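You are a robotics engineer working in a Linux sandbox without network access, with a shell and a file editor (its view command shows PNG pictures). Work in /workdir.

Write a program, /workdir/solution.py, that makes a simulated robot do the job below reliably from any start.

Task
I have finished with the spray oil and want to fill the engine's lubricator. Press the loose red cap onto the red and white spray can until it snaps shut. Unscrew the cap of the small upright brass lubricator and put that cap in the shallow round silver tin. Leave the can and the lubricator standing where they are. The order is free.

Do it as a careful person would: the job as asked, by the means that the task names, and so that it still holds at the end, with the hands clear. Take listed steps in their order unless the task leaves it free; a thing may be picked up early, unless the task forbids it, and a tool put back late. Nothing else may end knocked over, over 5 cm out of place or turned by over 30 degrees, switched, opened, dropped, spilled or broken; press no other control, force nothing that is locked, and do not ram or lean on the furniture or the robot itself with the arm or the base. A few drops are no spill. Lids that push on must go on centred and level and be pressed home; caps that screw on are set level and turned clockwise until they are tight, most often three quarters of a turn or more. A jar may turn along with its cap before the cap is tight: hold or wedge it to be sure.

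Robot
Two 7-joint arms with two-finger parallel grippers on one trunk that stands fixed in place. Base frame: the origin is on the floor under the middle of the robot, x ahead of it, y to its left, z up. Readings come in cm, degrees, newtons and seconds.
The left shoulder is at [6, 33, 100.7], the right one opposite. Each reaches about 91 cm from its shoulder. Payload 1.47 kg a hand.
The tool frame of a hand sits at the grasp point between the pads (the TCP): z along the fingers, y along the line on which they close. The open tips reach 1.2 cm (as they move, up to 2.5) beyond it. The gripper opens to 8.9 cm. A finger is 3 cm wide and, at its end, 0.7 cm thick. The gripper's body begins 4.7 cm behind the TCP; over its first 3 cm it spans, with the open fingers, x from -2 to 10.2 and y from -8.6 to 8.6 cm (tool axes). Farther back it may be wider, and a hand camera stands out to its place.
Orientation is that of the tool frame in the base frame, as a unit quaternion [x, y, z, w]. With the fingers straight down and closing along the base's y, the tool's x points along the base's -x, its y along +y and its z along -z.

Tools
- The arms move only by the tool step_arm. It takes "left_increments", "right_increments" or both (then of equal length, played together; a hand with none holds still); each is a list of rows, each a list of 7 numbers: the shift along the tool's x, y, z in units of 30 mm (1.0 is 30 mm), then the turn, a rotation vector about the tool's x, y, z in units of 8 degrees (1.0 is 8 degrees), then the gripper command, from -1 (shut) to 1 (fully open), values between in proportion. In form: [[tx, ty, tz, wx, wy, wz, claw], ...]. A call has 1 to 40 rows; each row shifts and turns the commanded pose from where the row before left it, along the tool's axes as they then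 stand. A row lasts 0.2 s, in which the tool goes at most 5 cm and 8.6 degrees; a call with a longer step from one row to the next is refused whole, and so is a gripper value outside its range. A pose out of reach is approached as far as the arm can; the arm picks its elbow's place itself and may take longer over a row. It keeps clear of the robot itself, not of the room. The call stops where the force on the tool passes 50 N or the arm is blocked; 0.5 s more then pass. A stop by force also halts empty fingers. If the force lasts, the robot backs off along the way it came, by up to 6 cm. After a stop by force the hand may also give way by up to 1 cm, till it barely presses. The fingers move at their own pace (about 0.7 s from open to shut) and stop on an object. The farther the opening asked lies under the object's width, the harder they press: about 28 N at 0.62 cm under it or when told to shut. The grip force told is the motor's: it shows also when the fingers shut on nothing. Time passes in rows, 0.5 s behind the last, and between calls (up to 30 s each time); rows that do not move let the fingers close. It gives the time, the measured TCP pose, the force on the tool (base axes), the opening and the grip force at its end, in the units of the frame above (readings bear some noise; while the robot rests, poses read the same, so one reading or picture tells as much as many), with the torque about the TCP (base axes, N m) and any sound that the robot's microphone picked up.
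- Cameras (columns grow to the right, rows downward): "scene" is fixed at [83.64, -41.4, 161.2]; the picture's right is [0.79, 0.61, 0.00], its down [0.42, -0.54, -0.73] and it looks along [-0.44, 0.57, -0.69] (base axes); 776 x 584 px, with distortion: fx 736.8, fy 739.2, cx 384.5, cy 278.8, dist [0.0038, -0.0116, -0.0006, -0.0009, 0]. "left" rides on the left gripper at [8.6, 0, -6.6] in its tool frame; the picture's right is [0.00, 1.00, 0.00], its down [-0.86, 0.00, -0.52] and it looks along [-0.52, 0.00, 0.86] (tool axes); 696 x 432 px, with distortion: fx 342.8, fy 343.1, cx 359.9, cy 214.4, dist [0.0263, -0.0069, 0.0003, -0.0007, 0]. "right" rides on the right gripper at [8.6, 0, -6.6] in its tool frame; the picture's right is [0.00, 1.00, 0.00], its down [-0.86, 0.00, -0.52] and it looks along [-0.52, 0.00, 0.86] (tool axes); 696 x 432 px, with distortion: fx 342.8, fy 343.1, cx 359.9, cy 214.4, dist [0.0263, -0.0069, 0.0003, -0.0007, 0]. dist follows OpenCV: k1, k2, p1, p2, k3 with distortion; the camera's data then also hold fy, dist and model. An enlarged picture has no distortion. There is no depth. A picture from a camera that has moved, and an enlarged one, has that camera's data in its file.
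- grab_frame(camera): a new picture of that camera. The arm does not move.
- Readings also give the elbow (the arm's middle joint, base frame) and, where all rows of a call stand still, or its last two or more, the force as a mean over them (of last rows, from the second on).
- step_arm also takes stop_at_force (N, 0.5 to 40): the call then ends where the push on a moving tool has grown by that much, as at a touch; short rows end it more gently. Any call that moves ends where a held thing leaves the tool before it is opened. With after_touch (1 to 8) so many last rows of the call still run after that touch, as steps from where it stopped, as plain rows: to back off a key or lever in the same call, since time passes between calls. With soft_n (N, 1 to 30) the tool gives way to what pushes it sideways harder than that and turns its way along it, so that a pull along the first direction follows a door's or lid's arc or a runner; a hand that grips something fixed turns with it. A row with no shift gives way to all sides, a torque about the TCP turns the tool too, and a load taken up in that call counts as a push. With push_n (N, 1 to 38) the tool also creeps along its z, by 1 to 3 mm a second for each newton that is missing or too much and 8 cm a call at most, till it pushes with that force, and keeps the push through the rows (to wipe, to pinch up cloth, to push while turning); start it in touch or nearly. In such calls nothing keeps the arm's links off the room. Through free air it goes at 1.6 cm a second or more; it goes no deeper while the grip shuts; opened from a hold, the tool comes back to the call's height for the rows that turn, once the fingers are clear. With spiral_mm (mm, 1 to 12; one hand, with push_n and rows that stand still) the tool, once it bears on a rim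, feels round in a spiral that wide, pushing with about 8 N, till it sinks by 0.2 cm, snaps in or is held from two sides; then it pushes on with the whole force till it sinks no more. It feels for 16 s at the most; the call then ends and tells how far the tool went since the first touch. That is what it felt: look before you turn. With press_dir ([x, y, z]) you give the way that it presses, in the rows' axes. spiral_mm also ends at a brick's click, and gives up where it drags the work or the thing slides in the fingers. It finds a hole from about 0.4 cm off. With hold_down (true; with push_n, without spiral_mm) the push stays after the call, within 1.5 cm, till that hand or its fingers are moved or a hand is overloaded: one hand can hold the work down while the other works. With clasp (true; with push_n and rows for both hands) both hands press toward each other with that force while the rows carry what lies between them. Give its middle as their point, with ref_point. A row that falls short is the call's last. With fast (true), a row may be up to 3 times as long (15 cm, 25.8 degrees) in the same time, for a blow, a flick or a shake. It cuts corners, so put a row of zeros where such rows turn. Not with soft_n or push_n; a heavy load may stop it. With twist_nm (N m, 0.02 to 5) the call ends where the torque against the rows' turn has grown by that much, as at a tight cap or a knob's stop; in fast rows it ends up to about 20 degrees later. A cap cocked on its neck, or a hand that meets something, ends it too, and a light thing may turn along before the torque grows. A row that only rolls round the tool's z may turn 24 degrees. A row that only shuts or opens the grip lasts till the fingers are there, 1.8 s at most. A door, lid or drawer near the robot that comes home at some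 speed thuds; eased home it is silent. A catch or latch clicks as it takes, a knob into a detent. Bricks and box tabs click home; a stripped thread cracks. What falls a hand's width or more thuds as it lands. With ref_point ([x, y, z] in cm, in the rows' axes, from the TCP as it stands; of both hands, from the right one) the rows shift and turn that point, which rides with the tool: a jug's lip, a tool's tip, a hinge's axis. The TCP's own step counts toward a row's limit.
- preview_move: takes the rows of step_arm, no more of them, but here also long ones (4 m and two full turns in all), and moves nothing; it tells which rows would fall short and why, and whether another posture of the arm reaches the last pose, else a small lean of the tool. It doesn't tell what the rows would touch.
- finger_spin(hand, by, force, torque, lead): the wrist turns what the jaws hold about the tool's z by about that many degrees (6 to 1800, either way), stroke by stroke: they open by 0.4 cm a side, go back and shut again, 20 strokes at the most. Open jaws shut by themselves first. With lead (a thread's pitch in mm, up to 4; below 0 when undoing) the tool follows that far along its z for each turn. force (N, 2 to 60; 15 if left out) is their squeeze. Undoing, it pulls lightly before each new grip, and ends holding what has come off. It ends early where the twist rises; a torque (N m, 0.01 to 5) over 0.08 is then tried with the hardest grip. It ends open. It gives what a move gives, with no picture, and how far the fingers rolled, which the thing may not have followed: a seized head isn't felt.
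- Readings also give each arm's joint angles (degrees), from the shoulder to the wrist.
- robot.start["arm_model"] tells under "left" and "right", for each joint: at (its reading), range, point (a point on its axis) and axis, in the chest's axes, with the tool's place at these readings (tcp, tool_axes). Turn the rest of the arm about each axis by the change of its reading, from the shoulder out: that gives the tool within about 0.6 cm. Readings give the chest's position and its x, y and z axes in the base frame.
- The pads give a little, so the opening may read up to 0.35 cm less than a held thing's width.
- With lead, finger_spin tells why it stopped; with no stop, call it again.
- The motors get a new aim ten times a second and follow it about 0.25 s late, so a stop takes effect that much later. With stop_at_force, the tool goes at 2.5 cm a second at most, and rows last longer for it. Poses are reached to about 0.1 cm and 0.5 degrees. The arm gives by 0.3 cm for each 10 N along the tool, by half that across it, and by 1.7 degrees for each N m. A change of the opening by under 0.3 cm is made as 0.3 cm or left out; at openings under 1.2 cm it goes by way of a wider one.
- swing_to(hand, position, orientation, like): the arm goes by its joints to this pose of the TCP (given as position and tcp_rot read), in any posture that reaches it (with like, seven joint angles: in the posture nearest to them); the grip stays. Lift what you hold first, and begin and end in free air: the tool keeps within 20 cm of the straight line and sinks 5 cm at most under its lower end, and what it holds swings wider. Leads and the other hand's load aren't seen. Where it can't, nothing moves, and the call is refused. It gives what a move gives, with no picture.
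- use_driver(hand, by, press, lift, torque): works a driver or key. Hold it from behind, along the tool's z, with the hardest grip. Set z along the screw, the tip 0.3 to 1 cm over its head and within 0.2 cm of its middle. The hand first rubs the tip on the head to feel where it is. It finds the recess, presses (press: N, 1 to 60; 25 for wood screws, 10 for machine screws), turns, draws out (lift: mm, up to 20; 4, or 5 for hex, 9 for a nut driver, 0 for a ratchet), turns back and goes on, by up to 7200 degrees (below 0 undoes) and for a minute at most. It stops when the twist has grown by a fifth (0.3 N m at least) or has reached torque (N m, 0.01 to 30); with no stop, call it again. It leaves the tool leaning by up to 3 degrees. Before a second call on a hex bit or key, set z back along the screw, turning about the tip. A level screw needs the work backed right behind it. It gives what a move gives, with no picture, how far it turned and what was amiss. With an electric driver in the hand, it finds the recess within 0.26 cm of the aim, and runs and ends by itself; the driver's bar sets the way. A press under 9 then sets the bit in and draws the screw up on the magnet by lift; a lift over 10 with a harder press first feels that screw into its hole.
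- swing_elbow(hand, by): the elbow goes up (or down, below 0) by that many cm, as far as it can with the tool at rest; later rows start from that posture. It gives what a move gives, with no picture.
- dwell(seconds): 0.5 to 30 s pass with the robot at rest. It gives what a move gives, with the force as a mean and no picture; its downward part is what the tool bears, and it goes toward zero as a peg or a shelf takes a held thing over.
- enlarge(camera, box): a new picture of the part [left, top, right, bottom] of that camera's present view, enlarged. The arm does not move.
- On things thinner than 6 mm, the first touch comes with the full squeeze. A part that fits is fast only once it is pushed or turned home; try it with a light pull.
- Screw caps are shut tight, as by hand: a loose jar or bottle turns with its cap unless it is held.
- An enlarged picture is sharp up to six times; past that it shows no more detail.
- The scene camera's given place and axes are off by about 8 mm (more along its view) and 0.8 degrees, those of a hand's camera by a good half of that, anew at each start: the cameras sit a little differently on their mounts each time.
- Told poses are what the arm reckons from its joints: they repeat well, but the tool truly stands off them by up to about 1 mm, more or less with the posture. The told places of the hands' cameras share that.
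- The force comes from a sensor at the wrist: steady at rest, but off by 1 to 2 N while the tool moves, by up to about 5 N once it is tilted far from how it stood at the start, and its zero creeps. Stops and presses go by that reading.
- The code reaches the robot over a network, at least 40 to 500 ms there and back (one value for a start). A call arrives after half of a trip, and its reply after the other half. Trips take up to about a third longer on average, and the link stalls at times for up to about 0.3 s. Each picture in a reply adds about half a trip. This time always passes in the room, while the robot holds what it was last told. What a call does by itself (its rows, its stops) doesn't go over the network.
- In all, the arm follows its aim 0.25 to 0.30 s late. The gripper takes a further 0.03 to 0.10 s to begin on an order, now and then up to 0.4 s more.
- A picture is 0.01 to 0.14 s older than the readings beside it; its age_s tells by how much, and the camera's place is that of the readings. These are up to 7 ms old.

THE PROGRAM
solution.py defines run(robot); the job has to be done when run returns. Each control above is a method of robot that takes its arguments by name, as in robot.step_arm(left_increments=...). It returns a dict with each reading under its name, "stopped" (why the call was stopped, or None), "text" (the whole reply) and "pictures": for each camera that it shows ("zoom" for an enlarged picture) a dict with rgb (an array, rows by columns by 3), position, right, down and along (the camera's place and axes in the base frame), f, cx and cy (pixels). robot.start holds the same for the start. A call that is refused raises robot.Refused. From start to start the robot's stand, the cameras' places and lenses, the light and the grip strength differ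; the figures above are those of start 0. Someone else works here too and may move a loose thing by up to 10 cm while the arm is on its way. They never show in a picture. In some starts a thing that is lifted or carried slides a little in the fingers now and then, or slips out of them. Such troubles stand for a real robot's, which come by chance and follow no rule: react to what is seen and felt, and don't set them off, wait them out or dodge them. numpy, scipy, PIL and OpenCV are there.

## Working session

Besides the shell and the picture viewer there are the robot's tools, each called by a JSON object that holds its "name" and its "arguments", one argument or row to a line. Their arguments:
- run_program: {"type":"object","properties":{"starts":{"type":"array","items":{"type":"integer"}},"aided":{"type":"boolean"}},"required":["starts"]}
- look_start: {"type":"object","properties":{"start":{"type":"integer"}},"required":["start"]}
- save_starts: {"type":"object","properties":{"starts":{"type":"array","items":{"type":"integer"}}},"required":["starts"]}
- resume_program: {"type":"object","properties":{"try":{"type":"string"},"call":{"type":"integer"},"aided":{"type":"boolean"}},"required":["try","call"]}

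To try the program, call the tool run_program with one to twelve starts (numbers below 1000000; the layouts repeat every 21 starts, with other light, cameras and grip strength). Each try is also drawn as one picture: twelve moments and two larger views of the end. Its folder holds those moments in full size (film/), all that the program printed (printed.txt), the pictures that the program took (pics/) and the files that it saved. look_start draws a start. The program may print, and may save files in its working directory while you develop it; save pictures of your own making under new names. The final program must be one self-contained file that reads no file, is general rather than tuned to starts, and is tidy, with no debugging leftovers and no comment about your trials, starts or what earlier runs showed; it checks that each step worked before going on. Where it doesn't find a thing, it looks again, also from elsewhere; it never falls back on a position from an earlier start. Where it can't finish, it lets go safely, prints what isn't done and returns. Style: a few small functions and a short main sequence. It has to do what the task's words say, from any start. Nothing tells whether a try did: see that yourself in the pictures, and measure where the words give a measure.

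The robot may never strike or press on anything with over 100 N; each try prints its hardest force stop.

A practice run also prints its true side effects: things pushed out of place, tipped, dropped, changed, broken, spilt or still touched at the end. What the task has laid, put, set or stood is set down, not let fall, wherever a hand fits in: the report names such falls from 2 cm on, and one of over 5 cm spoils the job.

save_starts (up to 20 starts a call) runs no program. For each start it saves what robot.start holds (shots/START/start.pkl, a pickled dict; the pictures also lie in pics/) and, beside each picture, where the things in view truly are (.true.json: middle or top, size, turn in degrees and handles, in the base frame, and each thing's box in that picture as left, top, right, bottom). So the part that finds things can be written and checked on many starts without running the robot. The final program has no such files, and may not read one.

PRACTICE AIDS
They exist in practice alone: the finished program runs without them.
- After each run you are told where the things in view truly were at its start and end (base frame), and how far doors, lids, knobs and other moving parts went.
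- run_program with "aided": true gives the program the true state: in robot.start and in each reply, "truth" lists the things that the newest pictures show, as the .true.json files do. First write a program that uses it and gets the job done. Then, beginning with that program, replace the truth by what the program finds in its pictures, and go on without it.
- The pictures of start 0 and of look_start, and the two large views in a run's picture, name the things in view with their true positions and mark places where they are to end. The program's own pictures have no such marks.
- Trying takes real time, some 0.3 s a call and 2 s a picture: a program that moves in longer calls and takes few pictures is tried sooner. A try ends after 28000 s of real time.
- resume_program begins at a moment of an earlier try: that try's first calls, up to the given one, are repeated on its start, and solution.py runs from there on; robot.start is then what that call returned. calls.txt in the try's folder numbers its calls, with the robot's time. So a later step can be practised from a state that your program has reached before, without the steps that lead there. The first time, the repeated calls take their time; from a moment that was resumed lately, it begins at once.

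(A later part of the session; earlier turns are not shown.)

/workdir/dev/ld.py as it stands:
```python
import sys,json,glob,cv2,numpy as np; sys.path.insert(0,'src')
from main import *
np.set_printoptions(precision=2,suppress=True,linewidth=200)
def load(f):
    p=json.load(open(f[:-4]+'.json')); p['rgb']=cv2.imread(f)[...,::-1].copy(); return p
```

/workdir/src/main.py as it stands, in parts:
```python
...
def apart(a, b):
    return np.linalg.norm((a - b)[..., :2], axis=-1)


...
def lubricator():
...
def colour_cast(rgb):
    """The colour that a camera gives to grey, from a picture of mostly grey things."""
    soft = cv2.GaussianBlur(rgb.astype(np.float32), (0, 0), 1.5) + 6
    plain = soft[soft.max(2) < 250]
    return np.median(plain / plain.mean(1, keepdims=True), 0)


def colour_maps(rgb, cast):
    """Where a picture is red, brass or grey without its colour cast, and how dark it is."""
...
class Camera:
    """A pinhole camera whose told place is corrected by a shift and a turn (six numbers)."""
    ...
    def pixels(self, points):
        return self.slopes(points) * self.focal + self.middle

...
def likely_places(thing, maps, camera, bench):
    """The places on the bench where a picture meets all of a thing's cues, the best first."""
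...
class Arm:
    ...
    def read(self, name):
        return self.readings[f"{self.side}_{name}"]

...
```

View /workdir/m.png

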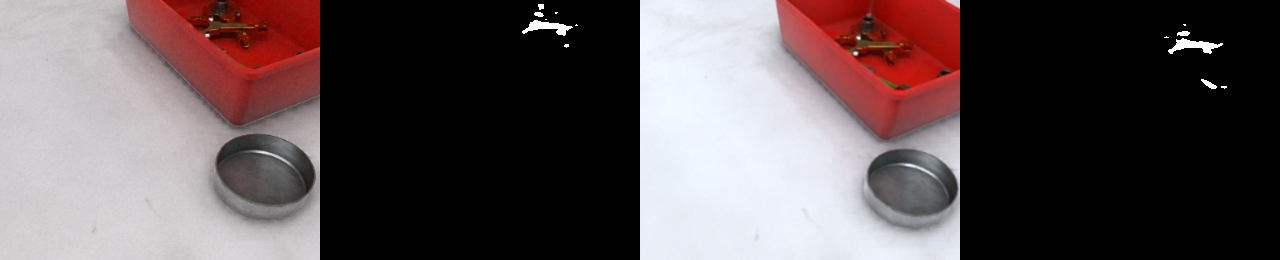

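```bash
cd /workdir && cat > dev/stay.py <<'EOF'
from ld import *
import re
ims=[]
for d in sys.argv[1:]:
    log=open(d+'/log.txt').read()
    cal=[np.array(m.split(),float) for m in re.findall(r'CAL \[.*?\] \S+ \[(.*?)\]',log)]
    at=np.array(re.findall(r'measure lubricator \[.*?\] True \[(.*?)\]',log.split('hold_lub')[0])[-1].split(),float)
    cast=colour_cast(load(d+'/pics/000_right.png')['rgb']); k=0
    for f in sorted(glob.glob(d+'/pics/*_right.png')):
        p=load(f); cam=Camera(p,cal[0])
        if abs(np.degrees(np.arcsin(-p['along'][2]))-54)<3 and p['position'][2]<112 and p['position'][1]>0:
            m=colour_maps(p['rgb'],cast); L=likely_places(lubricator(),m,cam,88.)
            print(d[5:],cal[0],[((a-at)[:2],round(float(apart(a,at)),2),round(float(b),2)) for a,b in L[:1]])
            im=p['rgb'][...,::-1].copy()
            for q in cam.pixels(at+np.concatenate([c[1] for c in lubricator().cues])): cv2.circle(im,q.astype(int),1,(255,0,0),-1)
            ims.append(np.hstack([im[230:,260:460],np.dstack([m['brass'][230:,260:460]*255]*3).astype(np.uint8)])); break
cv2.imwrite('m.png',np.hstack(ims[:4]))
EOF
python3 dev/stay.py runs/039_start7 runs/039_start1 runs/038_start* runs/029_start*
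```

```text
039_start7 [ 0.97  0.07  0.47  0.08  0.09 -0.01] [(array([-0.31, -0.81]), 0.87, 1.0)]
039_start1 [ 0.05 -0.19 -1.29  0.14  0.15  0.08] [(array([-0.13, -0.79]), 0.8, 1.0)]
038_start100 [-0.04  0.4  -0.54  0.08  0.09 -0.07] [(array([ 0.11, -0.69]), 0.7, 1.0)]
038_start101 [ 0.18  0.06  0.06  0.04 -0.01  0.06] [(array([ 0.02, -0.68]), 0.68, 0.99)]
038_start102 [-0.2   0.08 -0.39 -0.03 -0.18 -0.03] [(array([ 0.09, -0.13]), 0.16, 0.85)]
038_start103 [-0.3   0.04 -0.49  0.12 -0.31 -0.05] [(array([-0.26, -0.66]), 0.71, 0.92)]
038_start104 [-0.07  0.15 -0.36  0.18 -0.2  -0.18] [(array([-0.1 , -0.67]), 0.67, 0.98)]
038_start105 [-0.23  0.43 -1.02 -0.1   0.29 -0.2 ] [(array([ 0.18, -0.52]), 0.55, 1.0)]
038_start106 [-0.15 -0.08 -0.5   0.07 -0.06 -0.05] [(array([ 0.01, -0.46]), 0.46, 0.93)]
038_start107 [ 0.23  0.01 -0.37 -0.05  0.04 -0.04] [(array([ 0.  , -0.58]), 0.58, 0.93)]
038_start108 [ 0.21  0.06 -1.04  0.3   0.24 -0.08] [(array([-0.02, -0.49]), 0.49, 1.0)]
038_start109 [ 0.58  0.23 -0.36 -0.07  0.13  0.11] [(array([-0.09, -0.47]), 0.48, 1.0)]
038_start110 [-0.21  0.01  0.3   0.02 -0.16 -0.13] [(array([-0.2 , -0.63]), 0.67, 0.99)]
038_start57 [ 0.05  0.07 -0.49  0.16  0.07 -0.06] [(array([ 0.25, -0.78]), 0.82, 0.98)]
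029_start23 [-0.53  0.37 -0.62 -0.06 -0.2  -0.13] [(array([-0.02, -0.07]), 0.07, 0.85)]
029_start50 [-0.15  0.34 -0.6  -0.08 -0.06  0.07] [(array([-0.28, -0.17]), 0.33, 0.88)]
029_start52 [-0.06  0.36 -0.16 -0.34  0.14  0.  ] [(array([ 0.04, -0.76]), 0.76, 1.0)]
029_start53 [ 0.11  0.43 -0.8   0.13  0.2   0.07] [(array([-0.14, -0.39]), 0.41, 1.0)]
029_start54 [ 0.49  0.03 -0.98  0.13  0.25  0.08] [(array([-0.05, -0.77]), 0.77, 1.0)]
029_start55 [-0.11 -0.05 -0.75  0.43  0.16  0.09] [(array([-0.03, -0.7 ]), 0.7, 1.0)]
029_start56 [ 0.35  0.39 -0.12 -0.05 -0.02 -0.01] [(array([-0.23, -0.62]), 0.66, 1.0)]
029_start57 [ 0.05  0.1  -0.5   0.19  0.08 -0.04] [(array([ 0.1 , -0.77]), 0.77, 0.93)]
029_start58 [ 0.05  0.36 -0.53 -0.04  0.08 -0.13] [(array([-0.01, -0.58]), 0.58, 0.96)]
029_start59 [ 0.07 -0.17  0.99  0.07 -0.    0.03] [(array([-0.27, -0.6 ]), 0.66, 0.96)]
029_start60 [ 0.39  0.7   0.26 -0.21  0.27  0.22] [(array([-0.02, -0.65]), 0.65, 1.0)]
029_start61 [ 1.07  0.2  -1.02  0.26  0.05  0.02] [(array([-0.05, -0.65]), 0.66, 1.0)]
```

View /workdir/m.png

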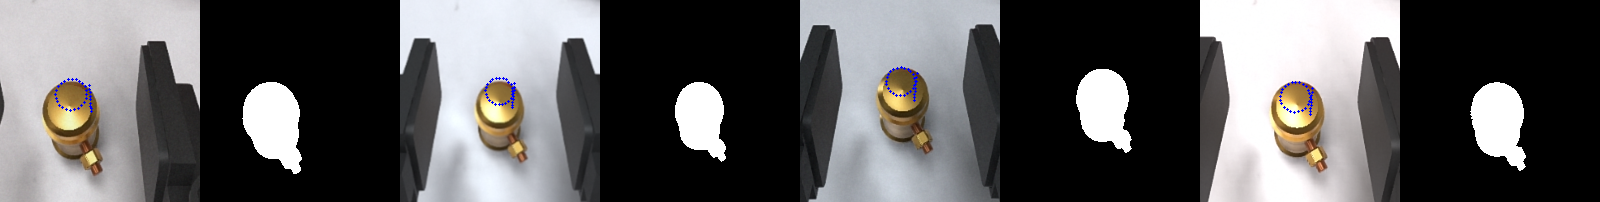

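```bash
cd /workdir && cat src/main.py | sed -n 1,360p
```

```text
"""Press the red cap onto the spray can; unscrew the lubricator's cap and lay it in the tin.

Lengths are in cm, angles in degrees and forces in newtons. A hand's attitude is given by its
yaw (the bearing of its camera) and its dip (how far the fingers point below the horizontal).
"""
from dataclasses import dataclass, replace
from functools import partial

import cv2
import numpy as np
from scipy.ndimage import binary_fill_holes, label, map_coordinates
from scipy.optimize import least_squares
from scipy.spatial.transform import Rotation

UP = np.array([0.0, 0.0, 1.0])
BENCH_GUESS = 88.0    # first guess at the bench's height; each hand measures it
TRAVEL = 23.0         # at this height over the bench a hand clears everything on it
AIM = 14.0            # things are viewed this far off the fingers' direction, clear of a load
OPEN = 8.87
TCP = np.zeros(3)
CORNER = np.array([1.55, 0.0, 2.5])    # the fingertips' corner on the camera's side, tool frame
HAND_BOXES = np.array([[[-1.6, -5.5, -2], [1.6, 5.5, 2.5]], [[-2.1, -8.6, -8], [2.1, 8.6, -2]],
                       [[-5.3, -5.3, -30], [3.8, 5.3, -7]], [[3, -2.5, -9.5], [10.2, 2.5, -6]]])
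CAN_SHOULDER, CAN_TOP = 13.0, 16.2


class Trouble(Exception):
    """A step has not worked."""


# ---------------------------------------------------------------- geometry

def bearing(yaw):
    yaw = np.radians(yaw)
    return np.stack([np.cos(yaw), np.sin(yaw), 0 * yaw], -1)


def attitude(yaw, dip):
    """The tool's axes as the columns of a matrix."""
    cos, sin = np.cos(np.radians(dip)), np.sin(np.radians(dip))
    x, z = bearing(yaw) * sin + UP * cos, bearing(yaw) * cos - UP * sin
    return np.column_stack([x, np.cross(z, x), z])


def near_angle(angle, middle):
    return middle + (angle - middle + 180) % 360 - 180


def apart(a, b):
    return np.linalg.norm((a - b)[..., :2], axis=-1)


def arc(radius, height, first=0, last=345, count=13):
    return radius * bearing(np.linspace(first, last, count)) + height * UP


def rings(*profile):
    return np.concatenate([arc(radius, height, 0, 356, 90) for radius, height in profile])


def can_clearance(can, position, axes):
    """The room between the spray can and a hand at this pose."""
    spine = (can.at + np.arange(CAN_TOP)[:, None] * UP - position) @ axes
    nearest = np.clip(spine[:, None], HAND_BOXES[:, 0], HAND_BOXES[:, 1])
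    return np.linalg.norm(spine[:, None] - nearest, axis=-1).min() - can.radius


# ---------------------------------------------------------------- what the things look like

@dataclass
class Thing:
    """A round thing on the bench; its points are given from the middle of its foot.

    A cue (map, inner, outer) says that a picture's map is higher at the inner points than at
    the outer ones; their angle 0 faces the camera. The outline runs round `sharp` and `faint`,
    and is only measured where it runs along `sharp`.
    """
    name: str
    radius: float
    height: float
    cues: list
    sharp: np.ndarray = None
    faint: np.ndarray = None
    least_score: float = 0.5
    most_misfit: float = 0.1
    at: np.ndarray = None
    yaw: float = 0.0


def red_cap():
    return Thing("red cap", 3.3, 4.6, [
        ("red", arc(1.8, 4.6), None),
        ("red", arc(2.8, 4.6, 90, 270), arc(3.8, 4.6, 90, 270)),
        ("red", arc(2.8, 4.6, -80, 80), arc(3.9, 0, -80, 80))],
        sharp=rings((3.23, 4.15), (3.2, 4.32), (3.1, 4.47), (2.95, 4.57), (2.78, 4.6)),
        faint=rings((3.23, 0)))


def spray_can():
    return Thing("spray can", 3.3, 2.0, [
        ("red", arc(3.25, 0.9, -60, 60), arc(3.8, 0, -60, 60)),
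        ("grey", arc(3.25, 6.5, -70, 70), None)],
        sharp=rings((3.25, 0.35)), faint=rings((4.6, 6)))


def lubricator():
    pipe = [arc(radius, along)[:, ::-1] + 2.59 * UP
            for radius, along in ((0.15, 2.15), (0.32, 1.85), (0.32, 1.4))]
    body = rings((1.06, 0.02), (1.08, 3.4), (0.98, 4.04), (0.86, 4.17), (0, 4.3))
    return Thing("lubricator", 2.2, 4.3, [
        ("brass", np.linspace((0.8, 0, 0.3), (0.8, 0, 4), 9), None),
        ("brass", arc(0.6, 4.1, 90, 270), arc(1.5, 4.1, 90, 270)),
        ("brass", arc(0.6, 4.1, -90, 90), arc(1.6, 0, -90, 90))],
        sharp=np.concatenate([body, *pipe]), faint=arc(0, 1), least_score=0.4)


def brass_cap():
    return Thing("lubricator's cap", 1.6, 1.1, [
        ("brass", arc(0.3, 0.6), None), ("brass", arc(0.6, 0.6), arc(1.6, 0.5)),
        ("grey", arc(1.7, 0.5), None)],
        sharp=rings((0.9, 0.1), (0.9, 0.9)), faint=arc(0, 0.5), most_misfit=0.3)


def silver_tin():
    sides = [0, 1, 2, -3, -2, -1]
    return Thing("tin", 3.05, 1.6, [
        ("dark", arc(2.9, 1.3, 100, 260, 17), arc(3.35, 1.6, 100, 260, 17)),
        ("dim", arc(2.0, 0.1, 100, 260), arc(3.5, 1.6, 100, 260)),
        ("dim", arc(1.0, 0.1, -80, 80), arc(3.8, 0, -80, 80)),
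        ("dim", arc(2.9, 1.3, 75, 285, 15)[sides], arc(3.4, 1.6, 75, 285, 15)[sides]),
        ("grey", arc(2.0, 0.1), None), ("grey", arc(2.9, 1.3, 100, 260), None)],
        least_score=0.6)


# ---------------------------------------------------------------- pictures

COMPASS = bearing(np.arange(0, 360, 10))[:, :2].T


def colour_cast(rgb):
    """The colour that a camera gives to grey, from a picture of mostly grey things."""
    soft = cv2.GaussianBlur(rgb.astype(np.float32), (0, 0), 1.5) + 6
    plain = soft[soft.max(2) < 250]
    return np.median(plain / plain.mean(1, keepdims=True), 0)


def colour_maps(rgb, cast):
    """Where a picture is red, brass or grey without its colour cast, and how dark it is."""
    soft = cv2.GaussianBlur(rgb.astype(np.float32), (0, 0), 0.8) + 6
    burnt_out = soft > 252
    soft /= cast
    soft = np.where(burnt_out, soft.max(2, keepdims=True), soft)
    r, g, b = soft.transpose(2, 0, 1)
    brass = (g - b > 0.17 * g) & (r >= g) & (g - b > 0.3 * (r - g)) & (r > 30)
    maps = {"red": (r - g > 0.25 * r) & (g - b < 0.5 * (r - g)) & (r > 35),
            "brass": binary_fill_holes(brass),    # glare leaves holes in it
            "grey": soft.min(2) > 0.7 * soft.max(2),
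            "dark": -np.log(g) / 0.45, "dim": -np.log(g) / 0.15}
    return {name: layer.astype(np.float32) for name, layer in maps.items()}


class Camera:
    """A pinhole camera whose told place is corrected by a shift and a turn (six numbers)."""

    def __init__(self, picture, correction):
        self.origin = np.array(picture["position"])
        self.axes = np.column_stack([picture[key] for key in ("right", "down", "along")])
        self.origin = self.origin + self.axes @ correction[:3]
        self.axes = self.axes @ Rotation.from_rotvec(correction[3:], degrees=True).as_matrix()
        self.focal, self.middle = picture["f"], np.array([picture["cx"], picture["cy"]])
        self.size = np.array(picture["rgb"].shape[1::-1])

    def slopes(self, points):
        local = (points - self.origin) @ self.axes
        return local[..., :2] / np.maximum(local[..., 2:], 0.1)

    def pixels(self, points):
        return self.slopes(points) * self.focal + self.middle

    def on_level(self, pixels, height):
        rays = np.column_stack([(pixels - self.middle) / self.focal, np.ones(len(pixels))])
        rays = rays @ self.axes.T
        rays = rays[rays[:, 2] < -0.3]
        return self.origin + rays * (height - self.origin[2]) / rays[:, 2:]


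def likely_places(thing, maps, camera, bench):
    """The places on the bench where a picture meets all of a thing's cues, the best first."""
    lattice = np.mgrid[:camera.size[0]:3, :camera.size[1]:3].reshape(2, -1).T
    places = camera.on_level(lattice, bench)
    towards = (camera.origin - places) * (1, 1, 0)
    towards /= np.linalg.norm(towards, axis=1, keepdims=True) + 1e-9
    frames = np.stack([towards, np.cross(UP, towards), 0 * towards + UP], 1)
    scores = np.ones(len(places))
    for name, inner, outer in thing.cues:
        def sample(points):
            pixels = camera.pixels(places[:, None] + points @ frames)
            return map_coordinates(maps[name].T, pixels.T, order=1, cval=np.nan)
        rise = sample(inner) - (0 if outer is None else sample(outer))
        scores *= np.nan_to_num(rise).clip(0, 1).mean(0)
        keep = scores > 0.3
        places, frames, scores = places[keep], frames[keep], scores[keep]
    found = []
    while len(places) and len(found) < 4:
        same = apart(places, places[scores.argmax()]) < 1.5 * thing.radius
        found.append((places[same & (scores > 0.95 * scores.max())].mean(0), scores.max()))
        places, scores = places[~same], scores[~same]
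    return found


def outline(thing, place, maps, camera):
    """How far the thing's colour reaches in each direction of a picture."""
    shell = place + rings((thing.radius + 0.5, -0.3), (thing.radius + 0.5, thing.height + 0.3))
    hull = cv2.convexHull(camera.pixels(shell).astype(np.int32))
    blobs = label(cv2.morphologyEx(maps[thing.cues[0][0]], cv2.MORPH_OPEN, np.ones((3, 3))))[0]
    inside = cv2.fillConvexPoly(np.zeros(blobs.shape, np.uint8), hull, 1)
    share = np.bincount(blobs.ravel(), inside.ravel()) / np.bincount(blobs.ravel())
    mask = (blobs > 0) & (inside > 0) & (share[blobs] > 0.25)
    pixels = np.vstack([np.argwhere(mask)[:, ::-1], camera.pixels(place + thing.height / 2 * UP)])
    return ((pixels - camera.middle) / camera.focal @ COMPASS).max(0)


def outline_misfit(thing, place, yaw, sights, correction):
    """By how much the outlines seen differ from those of the thing at this place."""
    turn = Rotation.from_euler("z", yaw, degrees=True).as_matrix()
    points = place + np.concatenate([thing.sharp, thing.faint]) @ turn.T
    misfits = []
    for picture, seen in sights:
        camera = Camera(picture, correction)
        reach = camera.slopes(points) @ COMPASS
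        depth = (place - camera.origin) @ camera.axes[:, 2]
        misfits.append((seen - reach.max(0)) * depth * (reach.argmax(0) < len(thing.sharp)))
    return np.concatenate(misfits)


def fit_outlines(thing, place, yaws, sights, correction, height_doubt, camera_doubt):
    """The place, yaw and camera correction that explain the outlines best, and what is left."""
    def misfit(x):
        return outline_misfit(thing, x[:3], x[3], sights, x[4:])

    def solve(guess):
        return least_squares(lambda x: np.r_[misfit(x) / 0.1, (x - guess) / doubt], guess,
                             x_scale=doubt, loss="soft_l1", max_nfev=25)
    doubt = np.r_[10, 10, height_doubt, 300, [camera_doubt] * 6]
    best = min((solve(np.r_[place, yaw, correction]) for yaw in yaws), key=lambda s: s.cost).x
    left = misfit(best)
    return best[:3], best[3], best[4:], np.sqrt(np.mean(left[left != 0] ** 2))


# ---------------------------------------------------------------- an arm with its camera

class Arm:
    def __init__(self, robot, side, readings):
        self.robot, self.side, self.readings = robot, side, readings
        self.sign = 1 if side == "left" else -1
        self.middle_yaw = 180 + 165 * self.sign    # the wrist turns half round either way from here
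        self.claw = 1.0
        self.heard = ""
        self.refuge = None    # while a thing is carried: a place, yaw and dip to set it down at
        self.bench = BENCH_GUESS
        self.correction = np.zeros(6)
        picture = robot.start["pictures"][side]
        self.lens = (picture["position"] - self.point()) @ self.axes()
        self.cast = colour_cast(picture["rgb"])

    def read(self, name):
        return self.readings[f"{self.side}_{name}"]

    def axes(self):
        return Rotation.from_quat(self.read("tcp_rot")).as_matrix()

    def point(self, part=TCP):
        return self.read("position") + self.axes() @ part

    def angles(self):
        """The hand's yaw, counted the way that its wrist can turn, and its dip."""
        x, y, z = self.axes().T
        yaw = near_angle(np.degrees(np.arctan2(y[0], -y[1])), self.middle_yaw)
        return yaw, np.degrees(np.arctan2(-z[2], x[2]))

    def rows(self, target, yaw, dip, part, stride):
        """Rows that take a part of the hand straight to the target."""
        position, axes = self.point(), self.axes()
        first, last = np.r_[self.point(part), self.angles()], np.r_[target, yaw, dip]
        count = max(np.linalg.norm((last - first)[:3]) / stride, np.abs(last - first)[3:].sum() / 7)
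        rows = []
        for stage in np.linspace(first, last, int(count) + 2)[1:]:
            next_axes = attitude(*stage[3:])
            next_position = stage[:3] - next_axes @ part
            turn = Rotation.from_matrix(axes.T @ next_axes).as_rotvec(degrees=True)
            rows.append(np.r_[(next_position - position) @ axes / 3, turn / 8, self.claw].tolist())
            position, axes = next_position, next_axes
        return rows

    def play(self, rows, **options):
        """Play the rows; True if they ended at a touch that was asked for."""
        self.readings.update(self.robot.step_arm(**{f"{self.side}_increments": rows}, **options))
        self.heard += str(self.readings.pop("heard", None) or "")
        stopped = self.readings["stopped"] or ""
        if "left the tool" in stopped or self.refuge and self.read("finger_gap") < 0.5:
            self.refuge = None
            raise Trouble("a thing has slipped out of the fingers")
        if stopped and not options:
            raise Trouble(f"the {self.side} arm was {stopped}")
        return bool(stopped)

    def go(self, target, yaw, dip, part=TCP, touch=None):
        """Move to a pose; with `touch`, stop at that force and tell whether it came."""
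        rows = self.rows(target, yaw, dip, part, 0.25 if touch else 3.5)
        options = {"stop_at_force": touch} if touch else {}
        return any(self.play(rows[i:i + 40], **options) for i in range(0, len(rows), 40))

    def reach(self, target, yaw, dip, part=TCP):
        """Move to a pose through free air and make sure that the hand is there."""
        for _ in range(4):
            self.go(target, yaw, dip, part)
            if np.linalg.norm(self.point(part) - target) < 0.25:
                return
        raise Trouble(f"the {self.side} arm cannot reach {target.round()}")

    def rise(self, by):
        self.go(self.point() + by * UP, *self.angles())

    def rise_to(self, height):
        for _ in range(2):
            if self.point()[2] < height - 1:
                self.rise(height - self.point()[2])

    def park(self, yaw=None):
        """Go up and back to a place before the shoulder, where every yaw is within reach."""
        self.rise_to(self.bench + TRAVEL)
        yaw = np.clip(yaw or self.angles()[0], self.middle_yaw - 140, self.middle_yaw + 140)
        self.go(np.array([40, 34 * self.sign, self.bench + 30]), yaw, 90)

    def travel(self, target, yaw, dip):
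        """Go up first and then across; for a wide turn, go by way of the parking place."""
        self.rise_to(min(target[2], self.bench + TRAVEL))
        if abs(yaw - self.angles()[0]) > 130:
            self.park()
            self.park(yaw)
        self.go(target, yaw, dip)

    def swing(self, target, yaw, dip, posture):
        """Go through free air to a pose, with the joints as near to this posture as they can be."""
        turn = Rotation.from_matrix(attitude(yaw, dip)).as_quat()
        self.readings.update(self.robot.swing_to(hand=self.side, position=target, like=posture,
                                                 orientation=turn.tolist()))

    def touch_down(self, spot, yaw, dip):
        """Lower the fingertips' corner to the spot, where the hand should just meet a surface."""
        self.go(spot - 0.9 * UP, yaw, dip, CORNER, touch=2.5)
        if abs((self.point(CORNER) - spot)[2]) > 0.7:
            raise Trouble(f"the {self.side} fingers did not touch down where they should")

    def grip(self, gap):
        """Ask for this opening and tell the one that was reached."""
        self.claw = 2 * min(gap / OPEN, 1) - 1
        self.play([[0.0] * 6 + [self.claw]])
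        return self.read("finger_gap")
```

```bash
cd /workdir && cat src/main.py | sed -n 361,800p
```

```text
    def release(self, by):
        self.refuge = None
        self.grip(self.read("finger_gap") + by)

    def face(self, thing, yaw, dip, height=TRAVEL):
        """Bring the camera to where it looks at the thing from this attitude."""
        ray = attitude(yaw, dip + AIM)[:, 2]
        start = thing.at + thing.height / 2 * UP - attitude(yaw, dip) @ self.lens
        self.travel(start + ray * (self.bench + height - start[2]) / ray[2], yaw, dip)

    def glance(self, thing):
        """The camera as it stands and the places in its view where the thing may be."""
        picture = self.robot.grab_frame(camera=self.side)["pictures"][self.side]
        camera, maps = Camera(picture, self.correction), colour_maps(picture["rgb"], self.cast)
        return camera, likely_places(thing, maps, camera, self.bench)

    def look_for(self, thing):
        """Note where the thing is, if it can be seen from here, and return that sight of it."""
        wide, places = self.glance(thing)
        for rough, _ in places:
            if thing.at is not None and apart(rough, thing.at) > 20:
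                continue
            corners = wide.pixels(rough + rings((thing.radius + 3, 0), (thing.radius + 3, 4)))
            box = np.r_[corners.min(0).clip(0), np.minimum(corners.max(0), wide.size)]
            zoom = self.robot.enlarge(camera=self.side, box=box.astype(int).tolist())
            sight = self.measure(thing, zoom["pictures"]["zoom"])
            if sight:
                return sight
        return None

    def measure(self, thing, picture):
        camera, maps = Camera(picture, self.correction), colour_maps(picture["rgb"], self.cast)
        for place, score in likely_places(thing, maps, camera, self.bench):
            sight, yaw, misfit = (picture, None), 0, 0
            if thing.sharp is not None:
                sight = picture, outline(thing, place, maps, camera)
                doubt = 0.01 if self.correction.any() else 1
                place, yaw, _, misfit = fit_outlines(thing, place, range(0, 360, 72), [sight],
                                                     self.correction, doubt, 0.001)
            if score > thing.least_score and misfit < thing.most_misfit:
                thing.at, thing.yaw = place, yaw
                return sight
        return None


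# ---------------------------------------------------------------- finding things

def search(arm, thing):
    """Look for the thing from one place after another; True if it is seen."""
    for x, y, dip in ((48, 18, 100), (42, 3, 110), (55, 8, 90), (52, 32, 90), (42, 15, 80)):
        arm.travel(np.array([x, y * arm.sign, arm.bench + 32]), 180 + 15 * arm.sign, dip)
        if arm.look_for(thing):
            return True
    return False


def find(arm, *things):
    for thing in things:
        if not search(arm, thing):
            raise Trouble(f"the {thing.name} is not to be seen")


def locate(arm, thing, yaw, dip):
    """Measure the thing's place from close by, following it if it has been moved."""
    for _ in range(4):
        expected = thing.at
        arm.face(thing, yaw, dip)
        sight = arm.look_for(thing)
        if not sight:
            find(arm, thing)
            yaw += 35 * np.sign(arm.middle_yaw - yaw)
        elif apart(thing.at, expected) < 3:
            return sight
    raise Trouble(f"the {thing.name} cannot be measured")


def calibrate(arm, thing, views):
    """Look at a thing from all round to learn how the camera sits and how high the bench is."""
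    sights = [locate(arm, thing, yaw, dip) for yaw, dip in views]
    place, yaw, correction, misfit = fit_outlines(thing, thing.at, [thing.yaw], sights,
                                                  np.zeros(6), 5, 0.45)
    if misfit > 0.08:
        raise Trouble(f"the views of the {thing.name} do not agree")
    thing.at, thing.yaw, arm.correction, arm.bench = place, yaw, correction, place[2]


def is_seen_in_place(arm, thing):
    return any(apart(place, thing.at) < 0.8 for place, _ in arm.glance(thing)[1])


def check_it_has_stayed(arm, thing):
    """A last look before a touch: the thing is still where the hand is going."""
    if not is_seen_in_place(arm, thing):
        raise Trouble(f"the {thing.name} is no longer where it was")


# ---------------------------------------------------------------- the spray can

CAP_GRIP = 3.5    # the red cap is held this far over its lower edge
CAP_YAW, CAP_DIP = -125, 110


def pick_up_red_cap(arm, cap, can):
    def room(yaw):
        return min(2, can_clearance(can, cap.at + CAP_GRIP * UP, attitude(yaw, CAP_DIP)))
    arm.grip(OPEN)
    locate(arm, cap, CAP_YAW, CAP_DIP)
    spot, yaw = cap.at + CAP_GRIP * UP, max(range(CAP_YAW, 170, 20), key=room)
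    arm.travel(cap.at + TRAVEL * UP, yaw, CAP_DIP)
    arm.reach(spot + 5 * UP, yaw, CAP_DIP)
    check_it_has_stayed(arm, cap)
    if arm.go(spot, yaw, CAP_DIP, touch=5):
        raise Trouble("a finger met something beside the red cap")
    if not 5.3 < arm.grip(0) < 6.9:
        raise Trouble("the fingers missed the red cap")
    arm.refuge = cap.at, yaw, CAP_DIP


def put_red_cap_on(arm, can):
    """Lower the cap onto the can's shoulder and press it down in the grip."""
    arm.rise_to(arm.bench + TRAVEL)
    if not is_seen_in_place(arm, can):
        locate(arm, can, CAP_YAW, CAP_DIP)
    seat = can.at + (CAN_SHOULDER + CAP_GRIP) * UP
    arm.travel(can.at + TRAVEL * UP, CAP_YAW, CAP_DIP)
    arm.reach(seat + 4 * UP, CAP_YAW, CAP_DIP)
    met = arm.go(seat - 1.5 * UP, CAP_YAW, CAP_DIP, touch=3)
    if not met or arm.point()[2] > seat[2] + 1.2:
        raise Trouble("the red cap does not come down on the can's shoulder")
    arm.go(seat - 4 * UP, CAP_YAW, CAP_DIP, touch=20)
    arm.release(OPEN)


def press_red_cap_home(arm, cap, can):
    """Square a cap that sits loose on the can by grips from two sides; then press on its top."""
    arm.travel(can.at + TRAVEL * UP, CAP_YAW, 90)
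    arm.grip(OPEN)
    for yaw in (CAP_YAW, CAP_YAW + 90):
        if arm.go(can.at + (CAN_SHOULDER + CAP_GRIP) * UP, yaw, 90, touch=3):
            raise Trouble("the red cap hangs askew on the can")
        arm.grip(0)
        arm.grip(OPEN)
    arm.rise_to(arm.bench + TRAVEL)
    arm.grip(3)
    top = can.at + CORNER[0] * bearing(yaw) + (CAN_SHOULDER + cap.height) * UP
    arm.touch_down(top, yaw, 90)
    arm.go(top - 5 * UP, yaw, 90, CORNER, touch=32)
    arm.rise(2)


def check_red_cap_is_on(arm, can):
    locate(arm, can, CAP_YAW, CAP_DIP)
    skirt = ("red", arc(can.radius, CAN_SHOULDER + 1.5, -50, 50), None)
    if not is_seen_in_place(arm, replace(can, cues=[*can.cues, skirt])):
        raise Trouble("the red cap is not seen on the can")


def cap_the_can(arm, cap, can):
    find(arm, can)
    if search(arm, cap):
        if not arm.correction.any():
            calibrate(arm, cap, [(165, 115), (130, 90), (20, 70), (-50, 90), (CAP_YAW, CAP_DIP)])
        locate(arm, can, CAP_YAW, CAP_DIP)
        pick_up_red_cap(arm, cap, can)
        put_red_cap_on(arm, can)
    check_red_cap_is_on(arm, can)
    if "snap" not in arm.heard:
        press_red_cap_home(arm, cap, can)
    if "snap" not in arm.heard:
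        raise Trouble("the red cap has not snapped on")


# ---------------------------------------------------------------- the lubricator

HOLD_DIP, TURN_DIP = 23, 120    # the hands lean apart, so that both fit on the small lubricator
STROKE = 22                     # the turning hand swings this far to either side
TIN_YAW, TIN_DIP = 505, 108
WRIST_UP = [45, -16, -5, 120, 60, 20, -70]    # keeps the holding arm's wrist off the bench


def hold_lubricator(arm, body, can):
    """Take the body by its flanges, with its pipe between the fingers, and keep it down."""
    def room(yaw):
        hand = body.at - 2 * bearing(yaw) + 2 * UP
        return min(0.2, can_clearance(can, hand, attitude(yaw, HOLD_DIP)))
    arm.grip(4.5)
    find(arm, can)
    yaws = near_angle(body.yaw + 180, 45) + np.linspace(-29, 29, 5)
    yaw = max(sorted(yaws, key=lambda y: abs(y - 45)), key=room)
    spot = body.at + 1.2 * bearing(yaw) + 2.8 * UP
    arm.swing([48, 5, arm.bench + 34], 60, HOLD_DIP, WRIST_UP)
    arm.go(spot + TRAVEL * UP, yaw, HOLD_DIP, CORNER)
    arm.reach(spot + 5 * UP, yaw, HOLD_DIP, CORNER)
    check_it_has_stayed(arm, body)
    arm.touch_down(spot, yaw, HOLD_DIP)
    arm.rise(0.1)
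    if not 1.8 < arm.grip(0) < 2.4:
        raise Trouble("the fingers missed the lubricator")
    arm.rise(-0.8)


def comes_loose(arm, unloaded):
    """Pull lightly upward: a cap that is off its thread follows and takes no force."""
    for _ in range(4):
        arm.rise(0.4)
        if arm.read("force")[2] < unloaded - 2.5:
            return False
    return True


def unscrew(arm, body, yaw):
    """Turn the cap stroke by stroke until a light pull takes it off."""
    def pose(swing, lift):
        spot = body.at + 0.3 * bearing(yaw + swing) + (height + lift) * UP
        return spot, yaw + swing, TURN_DIP, CORNER
    height = 3.5
    arm.grip(3.2)
    arm.face(body, yaw, 100)
    if not arm.look_for(body):
        check_it_has_stayed(arm, body)
    arm.go(*pose(-STROKE, TRAVEL - 6))
    for _ in range(40):
        arm.grip(3.2)
        arm.reach(*pose(-STROKE, 1.0))
        unloaded = arm.read("force")[2]
        arm.go(*pose(-STROKE, 0))
        gap = arm.grip(0)
        if gap < 1.8:
            raise Trouble("the fingers missed the lubricator's cap")
        if gap > 2.12:    # they have caught the flange under the cap
            height += 0.1
            continue
        arm.go(*pose(STROKE, 0))
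        if comes_loose(arm, unloaded):
            return
    raise Trouble("the lubricator's cap does not come off")


def take_cap_off(left, right, body, can):
    locate(left, body, 490, 112)
    left.park()
    hold_lubricator(right, body, can)
    yaw = right.angles()[0] + 360
    unscrew(left, body, yaw)
    aside = body.at + 8 * bearing(yaw)
    left.refuge = aside, TIN_YAW, TIN_DIP
    left.rise(2)
    left.go(aside + 7 * UP, *left.angles(), CORNER)
    withdraw(right)


def pick_up_brass_cap(arm, cap, body, tin):
    def room(yaw):
        tips = cap.at + 2 * bearing(np.array([yaw - 90, yaw + 90]))
        return min(2.5, *(apart(tips, other.at).min() - other.radius for other in (body, tin)))
    arm.grip(3.4)
    yaw = max((TIN_YAW, 475, 445, 205, 235), key=room)
    spot = cap.at + 0.8 * bearing(yaw) + 0.3 * UP
    arm.travel(spot + TRAVEL * UP, yaw, TIN_DIP)
    arm.reach(spot + 5 * UP, yaw, TIN_DIP, CORNER)
    arm.touch_down(spot, yaw, TIN_DIP)
    arm.rise(0.1)
    if not 0.8 < arm.grip(0) < 2.4:
        raise Trouble("the fingers missed the lubricator's cap")
    arm.refuge = cap.at, yaw, TIN_DIP


def lay_in_tin(arm, tin):
    arm.face(tin, TIN_YAW, TIN_DIP, height=12)
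    if not arm.look_for(tin):
        locate(arm, tin, TIN_YAW, TIN_DIP)
    spot = tin.at + 0.8 * bearing(TIN_YAW) + 0.5 * UP
    arm.reach(spot + 5.5 * UP, TIN_YAW, TIN_DIP, CORNER)
    arm.touch_down(spot, TIN_YAW, TIN_DIP)
    arm.release(0.6)


def lies_in_tin(arm, cap, tin):
    locate(arm, tin, TIN_YAW, TIN_DIP)
    locate(arm, cap, TIN_YAW, TIN_DIP)
    return apart(cap.at, tin.at) < 2.4


def open_the_lubricator(left, right, body, cap, tin, can):
    if not left.correction.any():
        find(left, tin, body)
        calibrate(left, body, [(195, 120), (230, 90), (340, 70), (400, 90), (490, 112)])
    if cap.at is None or not search(left, cap):
        locate(left, tin, TIN_YAW, TIN_DIP)
        cap.at = body.at
        take_cap_off(left, right, body, can)
    elif lies_in_tin(left, cap, tin):
        return
    else:
        pick_up_brass_cap(left, cap, body, tin)
    lay_in_tin(left, tin)
    cap.at = tin.at
    if not lies_in_tin(left, cap, tin):
        raise Trouble("the lubricator's cap has missed the tin")


# ---------------------------------------------------------------- the job

def withdraw(*arms):
    """Set down whatever is carried, let go and take the hands away."""
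    for arm in arms:
        if arm.refuge:
            place, yaw, dip = arm.refuge
            arm.travel(place + TRAVEL * UP, yaw, dip)
            arm.go(place, yaw, dip, touch=3)
        arm.release(2)
        arm.park()


def attempt(robot, lack, *steps):
    """Run the steps, and begin them again if one fails; if it is no use, tell what is lacking."""
    for _ in range(5):
        try:
            for step in steps:
                step()
            return
        except (Trouble, robot.Refused) as trouble:
            print(f"Trouble: {trouble}")
    print(f"Not done: {lack}")


def run(robot):
    readings = dict(robot.start)
    left, right = Arm(robot, "left", readings), Arm(robot, "right", readings)
    can, clear = spray_can(), partial(withdraw, left, right)
    attempt(robot, "the red cap is not snapped onto the spray can",
            clear, partial(cap_the_can, right, red_cap(), can))
    attempt(robot, "the lubricator's cap is not in the tin", clear,
            partial(open_the_lubricator, left, right, lubricator(), brass_cap(), silver_tin(), can))
    attempt(robot, "the hands are not clear", clear)
```

```bash
cd /workdir && cat dev/stay.py; cat src/dbg.py; cat dev/x6.py; ls runs | tail -15; cat ends.sh; cat dev/xh.py; cat dev/x5.py
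```

```text
from ld import *
import re
ims=[]
for d in sys.argv[1:]:
    log=open(d+'/log.txt').read()
    cal=[np.array(m.split(),float) for m in re.findall(r'CAL \[.*?\] \S+ \[(.*?)\]',log)]
    at=np.array(re.findall(r'measure lubricator \[.*?\] True \[(.*?)\]',log.split('hold_lub')[0])[-1].split(),float)
    cast=colour_cast(load(d+'/pics/000_right.png')['rgb']); k=0
    for f in sorted(glob.glob(d+'/pics/*_right.png')):
        p=load(f); cam=Camera(p,cal[0])
        if abs(np.degrees(np.arcsin(-p['along'][2]))-54)<3 and p['position'][2]<112 and p['position'][1]>0:
            m=colour_maps(p['rgb'],cast); L=likely_places(lubricator(),m,cam,88.)
            print(d[5:],cal[0],[((a-at)[:2],round(float(apart(a,at)),2),round(float(b),2)) for a,b in L[:1]])
            im=p['rgb'][...,::-1].copy()
            for q in cam.pixels(at+np.concatenate([c[1] for c in lubricator().cues])): cv2.circle(im,q.astype(int),1,(255,0,0),-1)
            ims.append(np.hstack([im[230:,260:460],np.dstack([m['brass'][230:,260:460]*255]*3).astype(np.uint8)])); break
cv2.imwrite('m.png',np.hstack(ims[:4]))


# ---- dev wrapper
_run = run
def run(robot):
    np.set_printoptions(precision=2, suppress=True, linewidth=220)
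    log = open('log.txt', 'w'); T = {}
    def P(*a): print(*a, file=log, flush=True)
    def note(r):
        for t in r.get('truth') or []: T[t['name']] = t
    def tr(n):
        t = T.get(n); return '' if not t else f"{n[:3]}{n[-3:]} {t['centre']} y{t['yaw']} t{t['tilt']}"
    import inspect
    def who(): return next(f.function for f in inspect.stack()[2:] if 'self' not in f.frame.f_locals and not f.function.startswith(('<', '_')))
    note(robot.start)
    play, measure, look = Arm.play, Arm.measure, Arm.look_for
    def _play(s, rows, **o):
        try: return play(s, rows, **o)
        finally:
            R = s.readings; p, A = s.point(), s.axes(); w = who(); note(R)
            other = 'right' if s.side == 'left' else 'left'
            x = ''
            if robot.start.get('truth') and w in ('pick_up_red_cap', 'put_red_cap_on') and s.claw < 0:
                note(robot.grab_frame(camera='right')); x = tr('lid') + ' ' + tr('penetrating oil can') + f" rel {np.array(T['lid']['centre']) - p}"
            if w in ("unscrew", "hold_lubricator", "lay_in_tin", "comes_loose", "pick_up_brass_cap"):
                p = p + A @ CORNER
                x = f"| o F{R[other+'_force']} g{R[other+'_finger_gap']} z{R[other+'_position'][2]}"
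                if SPY and robot.start.get('truth'): note(robot.grab_frame(camera='right' if w != 'lay_in_tin' else 'left')); x += ' ' + tr('brass lubricator') + ' ' + tr('lubricator cap')
            P(f"{R['time_s']:.0f} {w} {s.side[0]} n{len(rows)} {p} {np.round(s.angles())} F{s.read('force')} Mz{s.read('moment')[2]} g{s.read('finger_gap')} J{np.round(s.read('joint angles')).astype(int).tolist() if w in ('hold_lubricator',) else round(s.read('joint angles')[6])} {'STOP '+R['stopped'][:60] if R['stopped'] else ''} {s.heard} {x}")
    def _measure(s, thing, pic):
        cam, maps = Camera(pic, s.correction), colour_maps(pic['rgb'], s.cast)
        r = measure(s, thing, pic)
        P('   measure', thing.name, [round(float(c), 2) for _, c in likely_places(thing, maps, cam, s.bench)], bool(r), thing.at, round(thing.yaw), 'misfit %.3f' % last[0])
        return r
    last = [0]
    global fit_outlines
    fit = fit_outlines
    def fit_outlines(*a):
        r = fit(*a); last[0] = r[3]
        if len(a[3]) > 1: P('   CAL', *r)
        return r
    Arm.play, Arm.measure = _play, _measure
    _run(robot)
SPY = False

import zlib
_play = Arm.play
_left = {}
SEED = 1
def _play2(s, rows, **o):
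    if s.refuge and s.side not in _left:
        rng = np.random.default_rng(zlib.crc32(str(s.cast).encode()) + SEED)
        _left[s.side] = rng.uniform(0, 33 if s.side == "right" else 27) if s.side in SIDES else 1e9
    if s.refuge and _left[s.side] > 0 and not o:
        for i, r in enumerate(rows):
            _left[s.side] -= 3 * np.linalg.norm(r[:3])
            if _left[s.side] <= 0:
                claw = 2 * (7.4 if s.side == "right" else 2.7) / OPEN - 1
                rows = [list(r) for r in rows[:i + 3]]
                for r in rows[max(i - 2, 0):]: r[6] = claw
                s.readings.update(s.robot.step_arm(**{f"{s.side}_increments": rows}))
                s.refuge = None
                s.robot.dwell(seconds=2)
                T = {t['name']: t for c in (s.side, "scene") for t in s.robot.grab_frame(camera=c)["truth"]}
                t = T.get("lid" if s.side == "right" else "lubricator cap")
                print(s.side, s.point().round(), t and (t['centre'], t['tilt']))
                raise Trouble("injected")
    return _play(s, rows, **o)
Arm.play = _play2
SIDES = ("left", "right")
038_start107
038_start108
038_start109
038_start110
038_start57
039_start0
039_start1
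039_start2
039_start3
039_start4
039_start5
039_start6
039_start7
039_start8
039_start9
#!/bin/bash
# ends.sh RUN... : montage of each try's last enlarged picture
python3 - "$@" <<'PY'
import sys,glob,cv2,numpy as np
T=[]
for r in sys.argv[1:]:
    for d in sorted(glob.glob(f'runs/{r}_start*')):
        z=sorted(glob.glob(d+'/pics/*zoom.png'))[-1]; im=cv2.imread(z); h,w=im.shape[:2]; im=im[:,w//2-h//2:w//2+h//2]
        im=cv2.resize(im,(130,130),interpolation=cv2.INTER_AREA); cv2.putText(im,d.split('start')[1],(2,12),0,.45,(255,0,0),1); T.append(im)
T+=[T[0]*0]*(-len(T)%12)
cv2.imwrite('m.png',np.vstack([np.hstack(T[i:i+12]) for i in range(0,len(T),12)]))
PY

def setup(robot, side="right", claw=-1.0):
    np.set_printoptions(precision=2, suppress=True, linewidth=200)
    R = dict(robot.start); R.update(robot.dwell(seconds=0.5)); robot.start.update(R)
    robot.start["pictures"] = {s: robot.grab_frame(camera=s)["pictures"][s] for s in (side,)}
    a = Arm(robot, side, R); a.claw = claw
    def truth(tag=''):
        T = {t['name']: t for c in (side, "scene") for t in robot.grab_frame(camera=c).get("truth", [])}
        print(tag, a.point(), a.read('force'), a.read('finger_gap'), [(T[n]['centre'], T[n]['tilt']) for n in ("lid", "penetrating oil can") if n in T], a.heard, (a.readings["stopped"] or "")[:20])
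    truth('start')
    return a, truth
def run(robot):
    a, truth = setup(robot, claw=1.0)
    can = spray_can(); can.at = a.point() * (1, 1, 0) + 88 * UP; a.correction[0] = 1e-6
    g = Arm.grip
    def grip(s, gap):
        r = g(s, gap); truth('grip %.1f' % gap); return r
    Arm.grip = grip
    for i in range(3):
        try:
            a.park(); check_red_cap_is_on(a, can); press_red_cap_home(a, red_cap(), can)
            if 'snap' in a.heard: break
        except Trouble as t: print(t)
```

```bash
cd /workdir && ls runs/039_start2 runs/039_start2/pics | head -80; cat runs/039_start2/printed.txt
```

```text
runs/039_start2:
calls.txt
film
film.png
log.txt
pics
printed.txt
solution.py

runs/039_start2/pics:
000_left.json
000_left.png
000_right.json
000_right.png
000_scene.json
000_scene.png
007_right.json
007_right.png
008_zoom.json
008_zoom.png
010_right.json
010_right.png
012_zoom.json
012_zoom.png
014_right.json
014_right.png
015_zoom.json
015_zoom.png
018_right.json
018_right.png
019_zoom.json
019_zoom.png
022_right.json
022_right.png
023_zoom.json
023_zoom.png
025_right.json
025_right.png
026_zoom.json
026_zoom.png
029_right.json
029_right.png
030_zoom.json
030_zoom.png
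033_right.json
033_right.png
034_zoom.json
034_zoom.png
038_right.json
038_right.png
039_zoom.json
039_zoom.png
043_right.json
043_right.png
047_right.json
047_right.png
051_right.json
051_right.png
052_scene.json
052_scene.png
053_right.json
053_right.png
065_right.json
065_right.png
066_zoom.json
066_zoom.png
068_right.json
068_right.png
069_zoom.json
069_zoom.png
076_right.json
076_right.png
077_zoom.json
077_zoom.png
081_right.json
081_right.png
082_zoom.json
082_zoom.png
086_right.json
086_right.png
right [ 64. -17. 101.] ([64.0, -17.0, 90.3], 0)
Trouble: injected
left [74. 21. 97.] None
Trouble: injected
Trouble: the fingers missed the lubricator's cap
Trouble: the fingers missed the lubricator's cap
Trouble: the left arm cannot reach [63. 16. 93.]
Trouble: the fingers missed the lubricator's cap
Not done: the lubricator's cap is not in the tin
```

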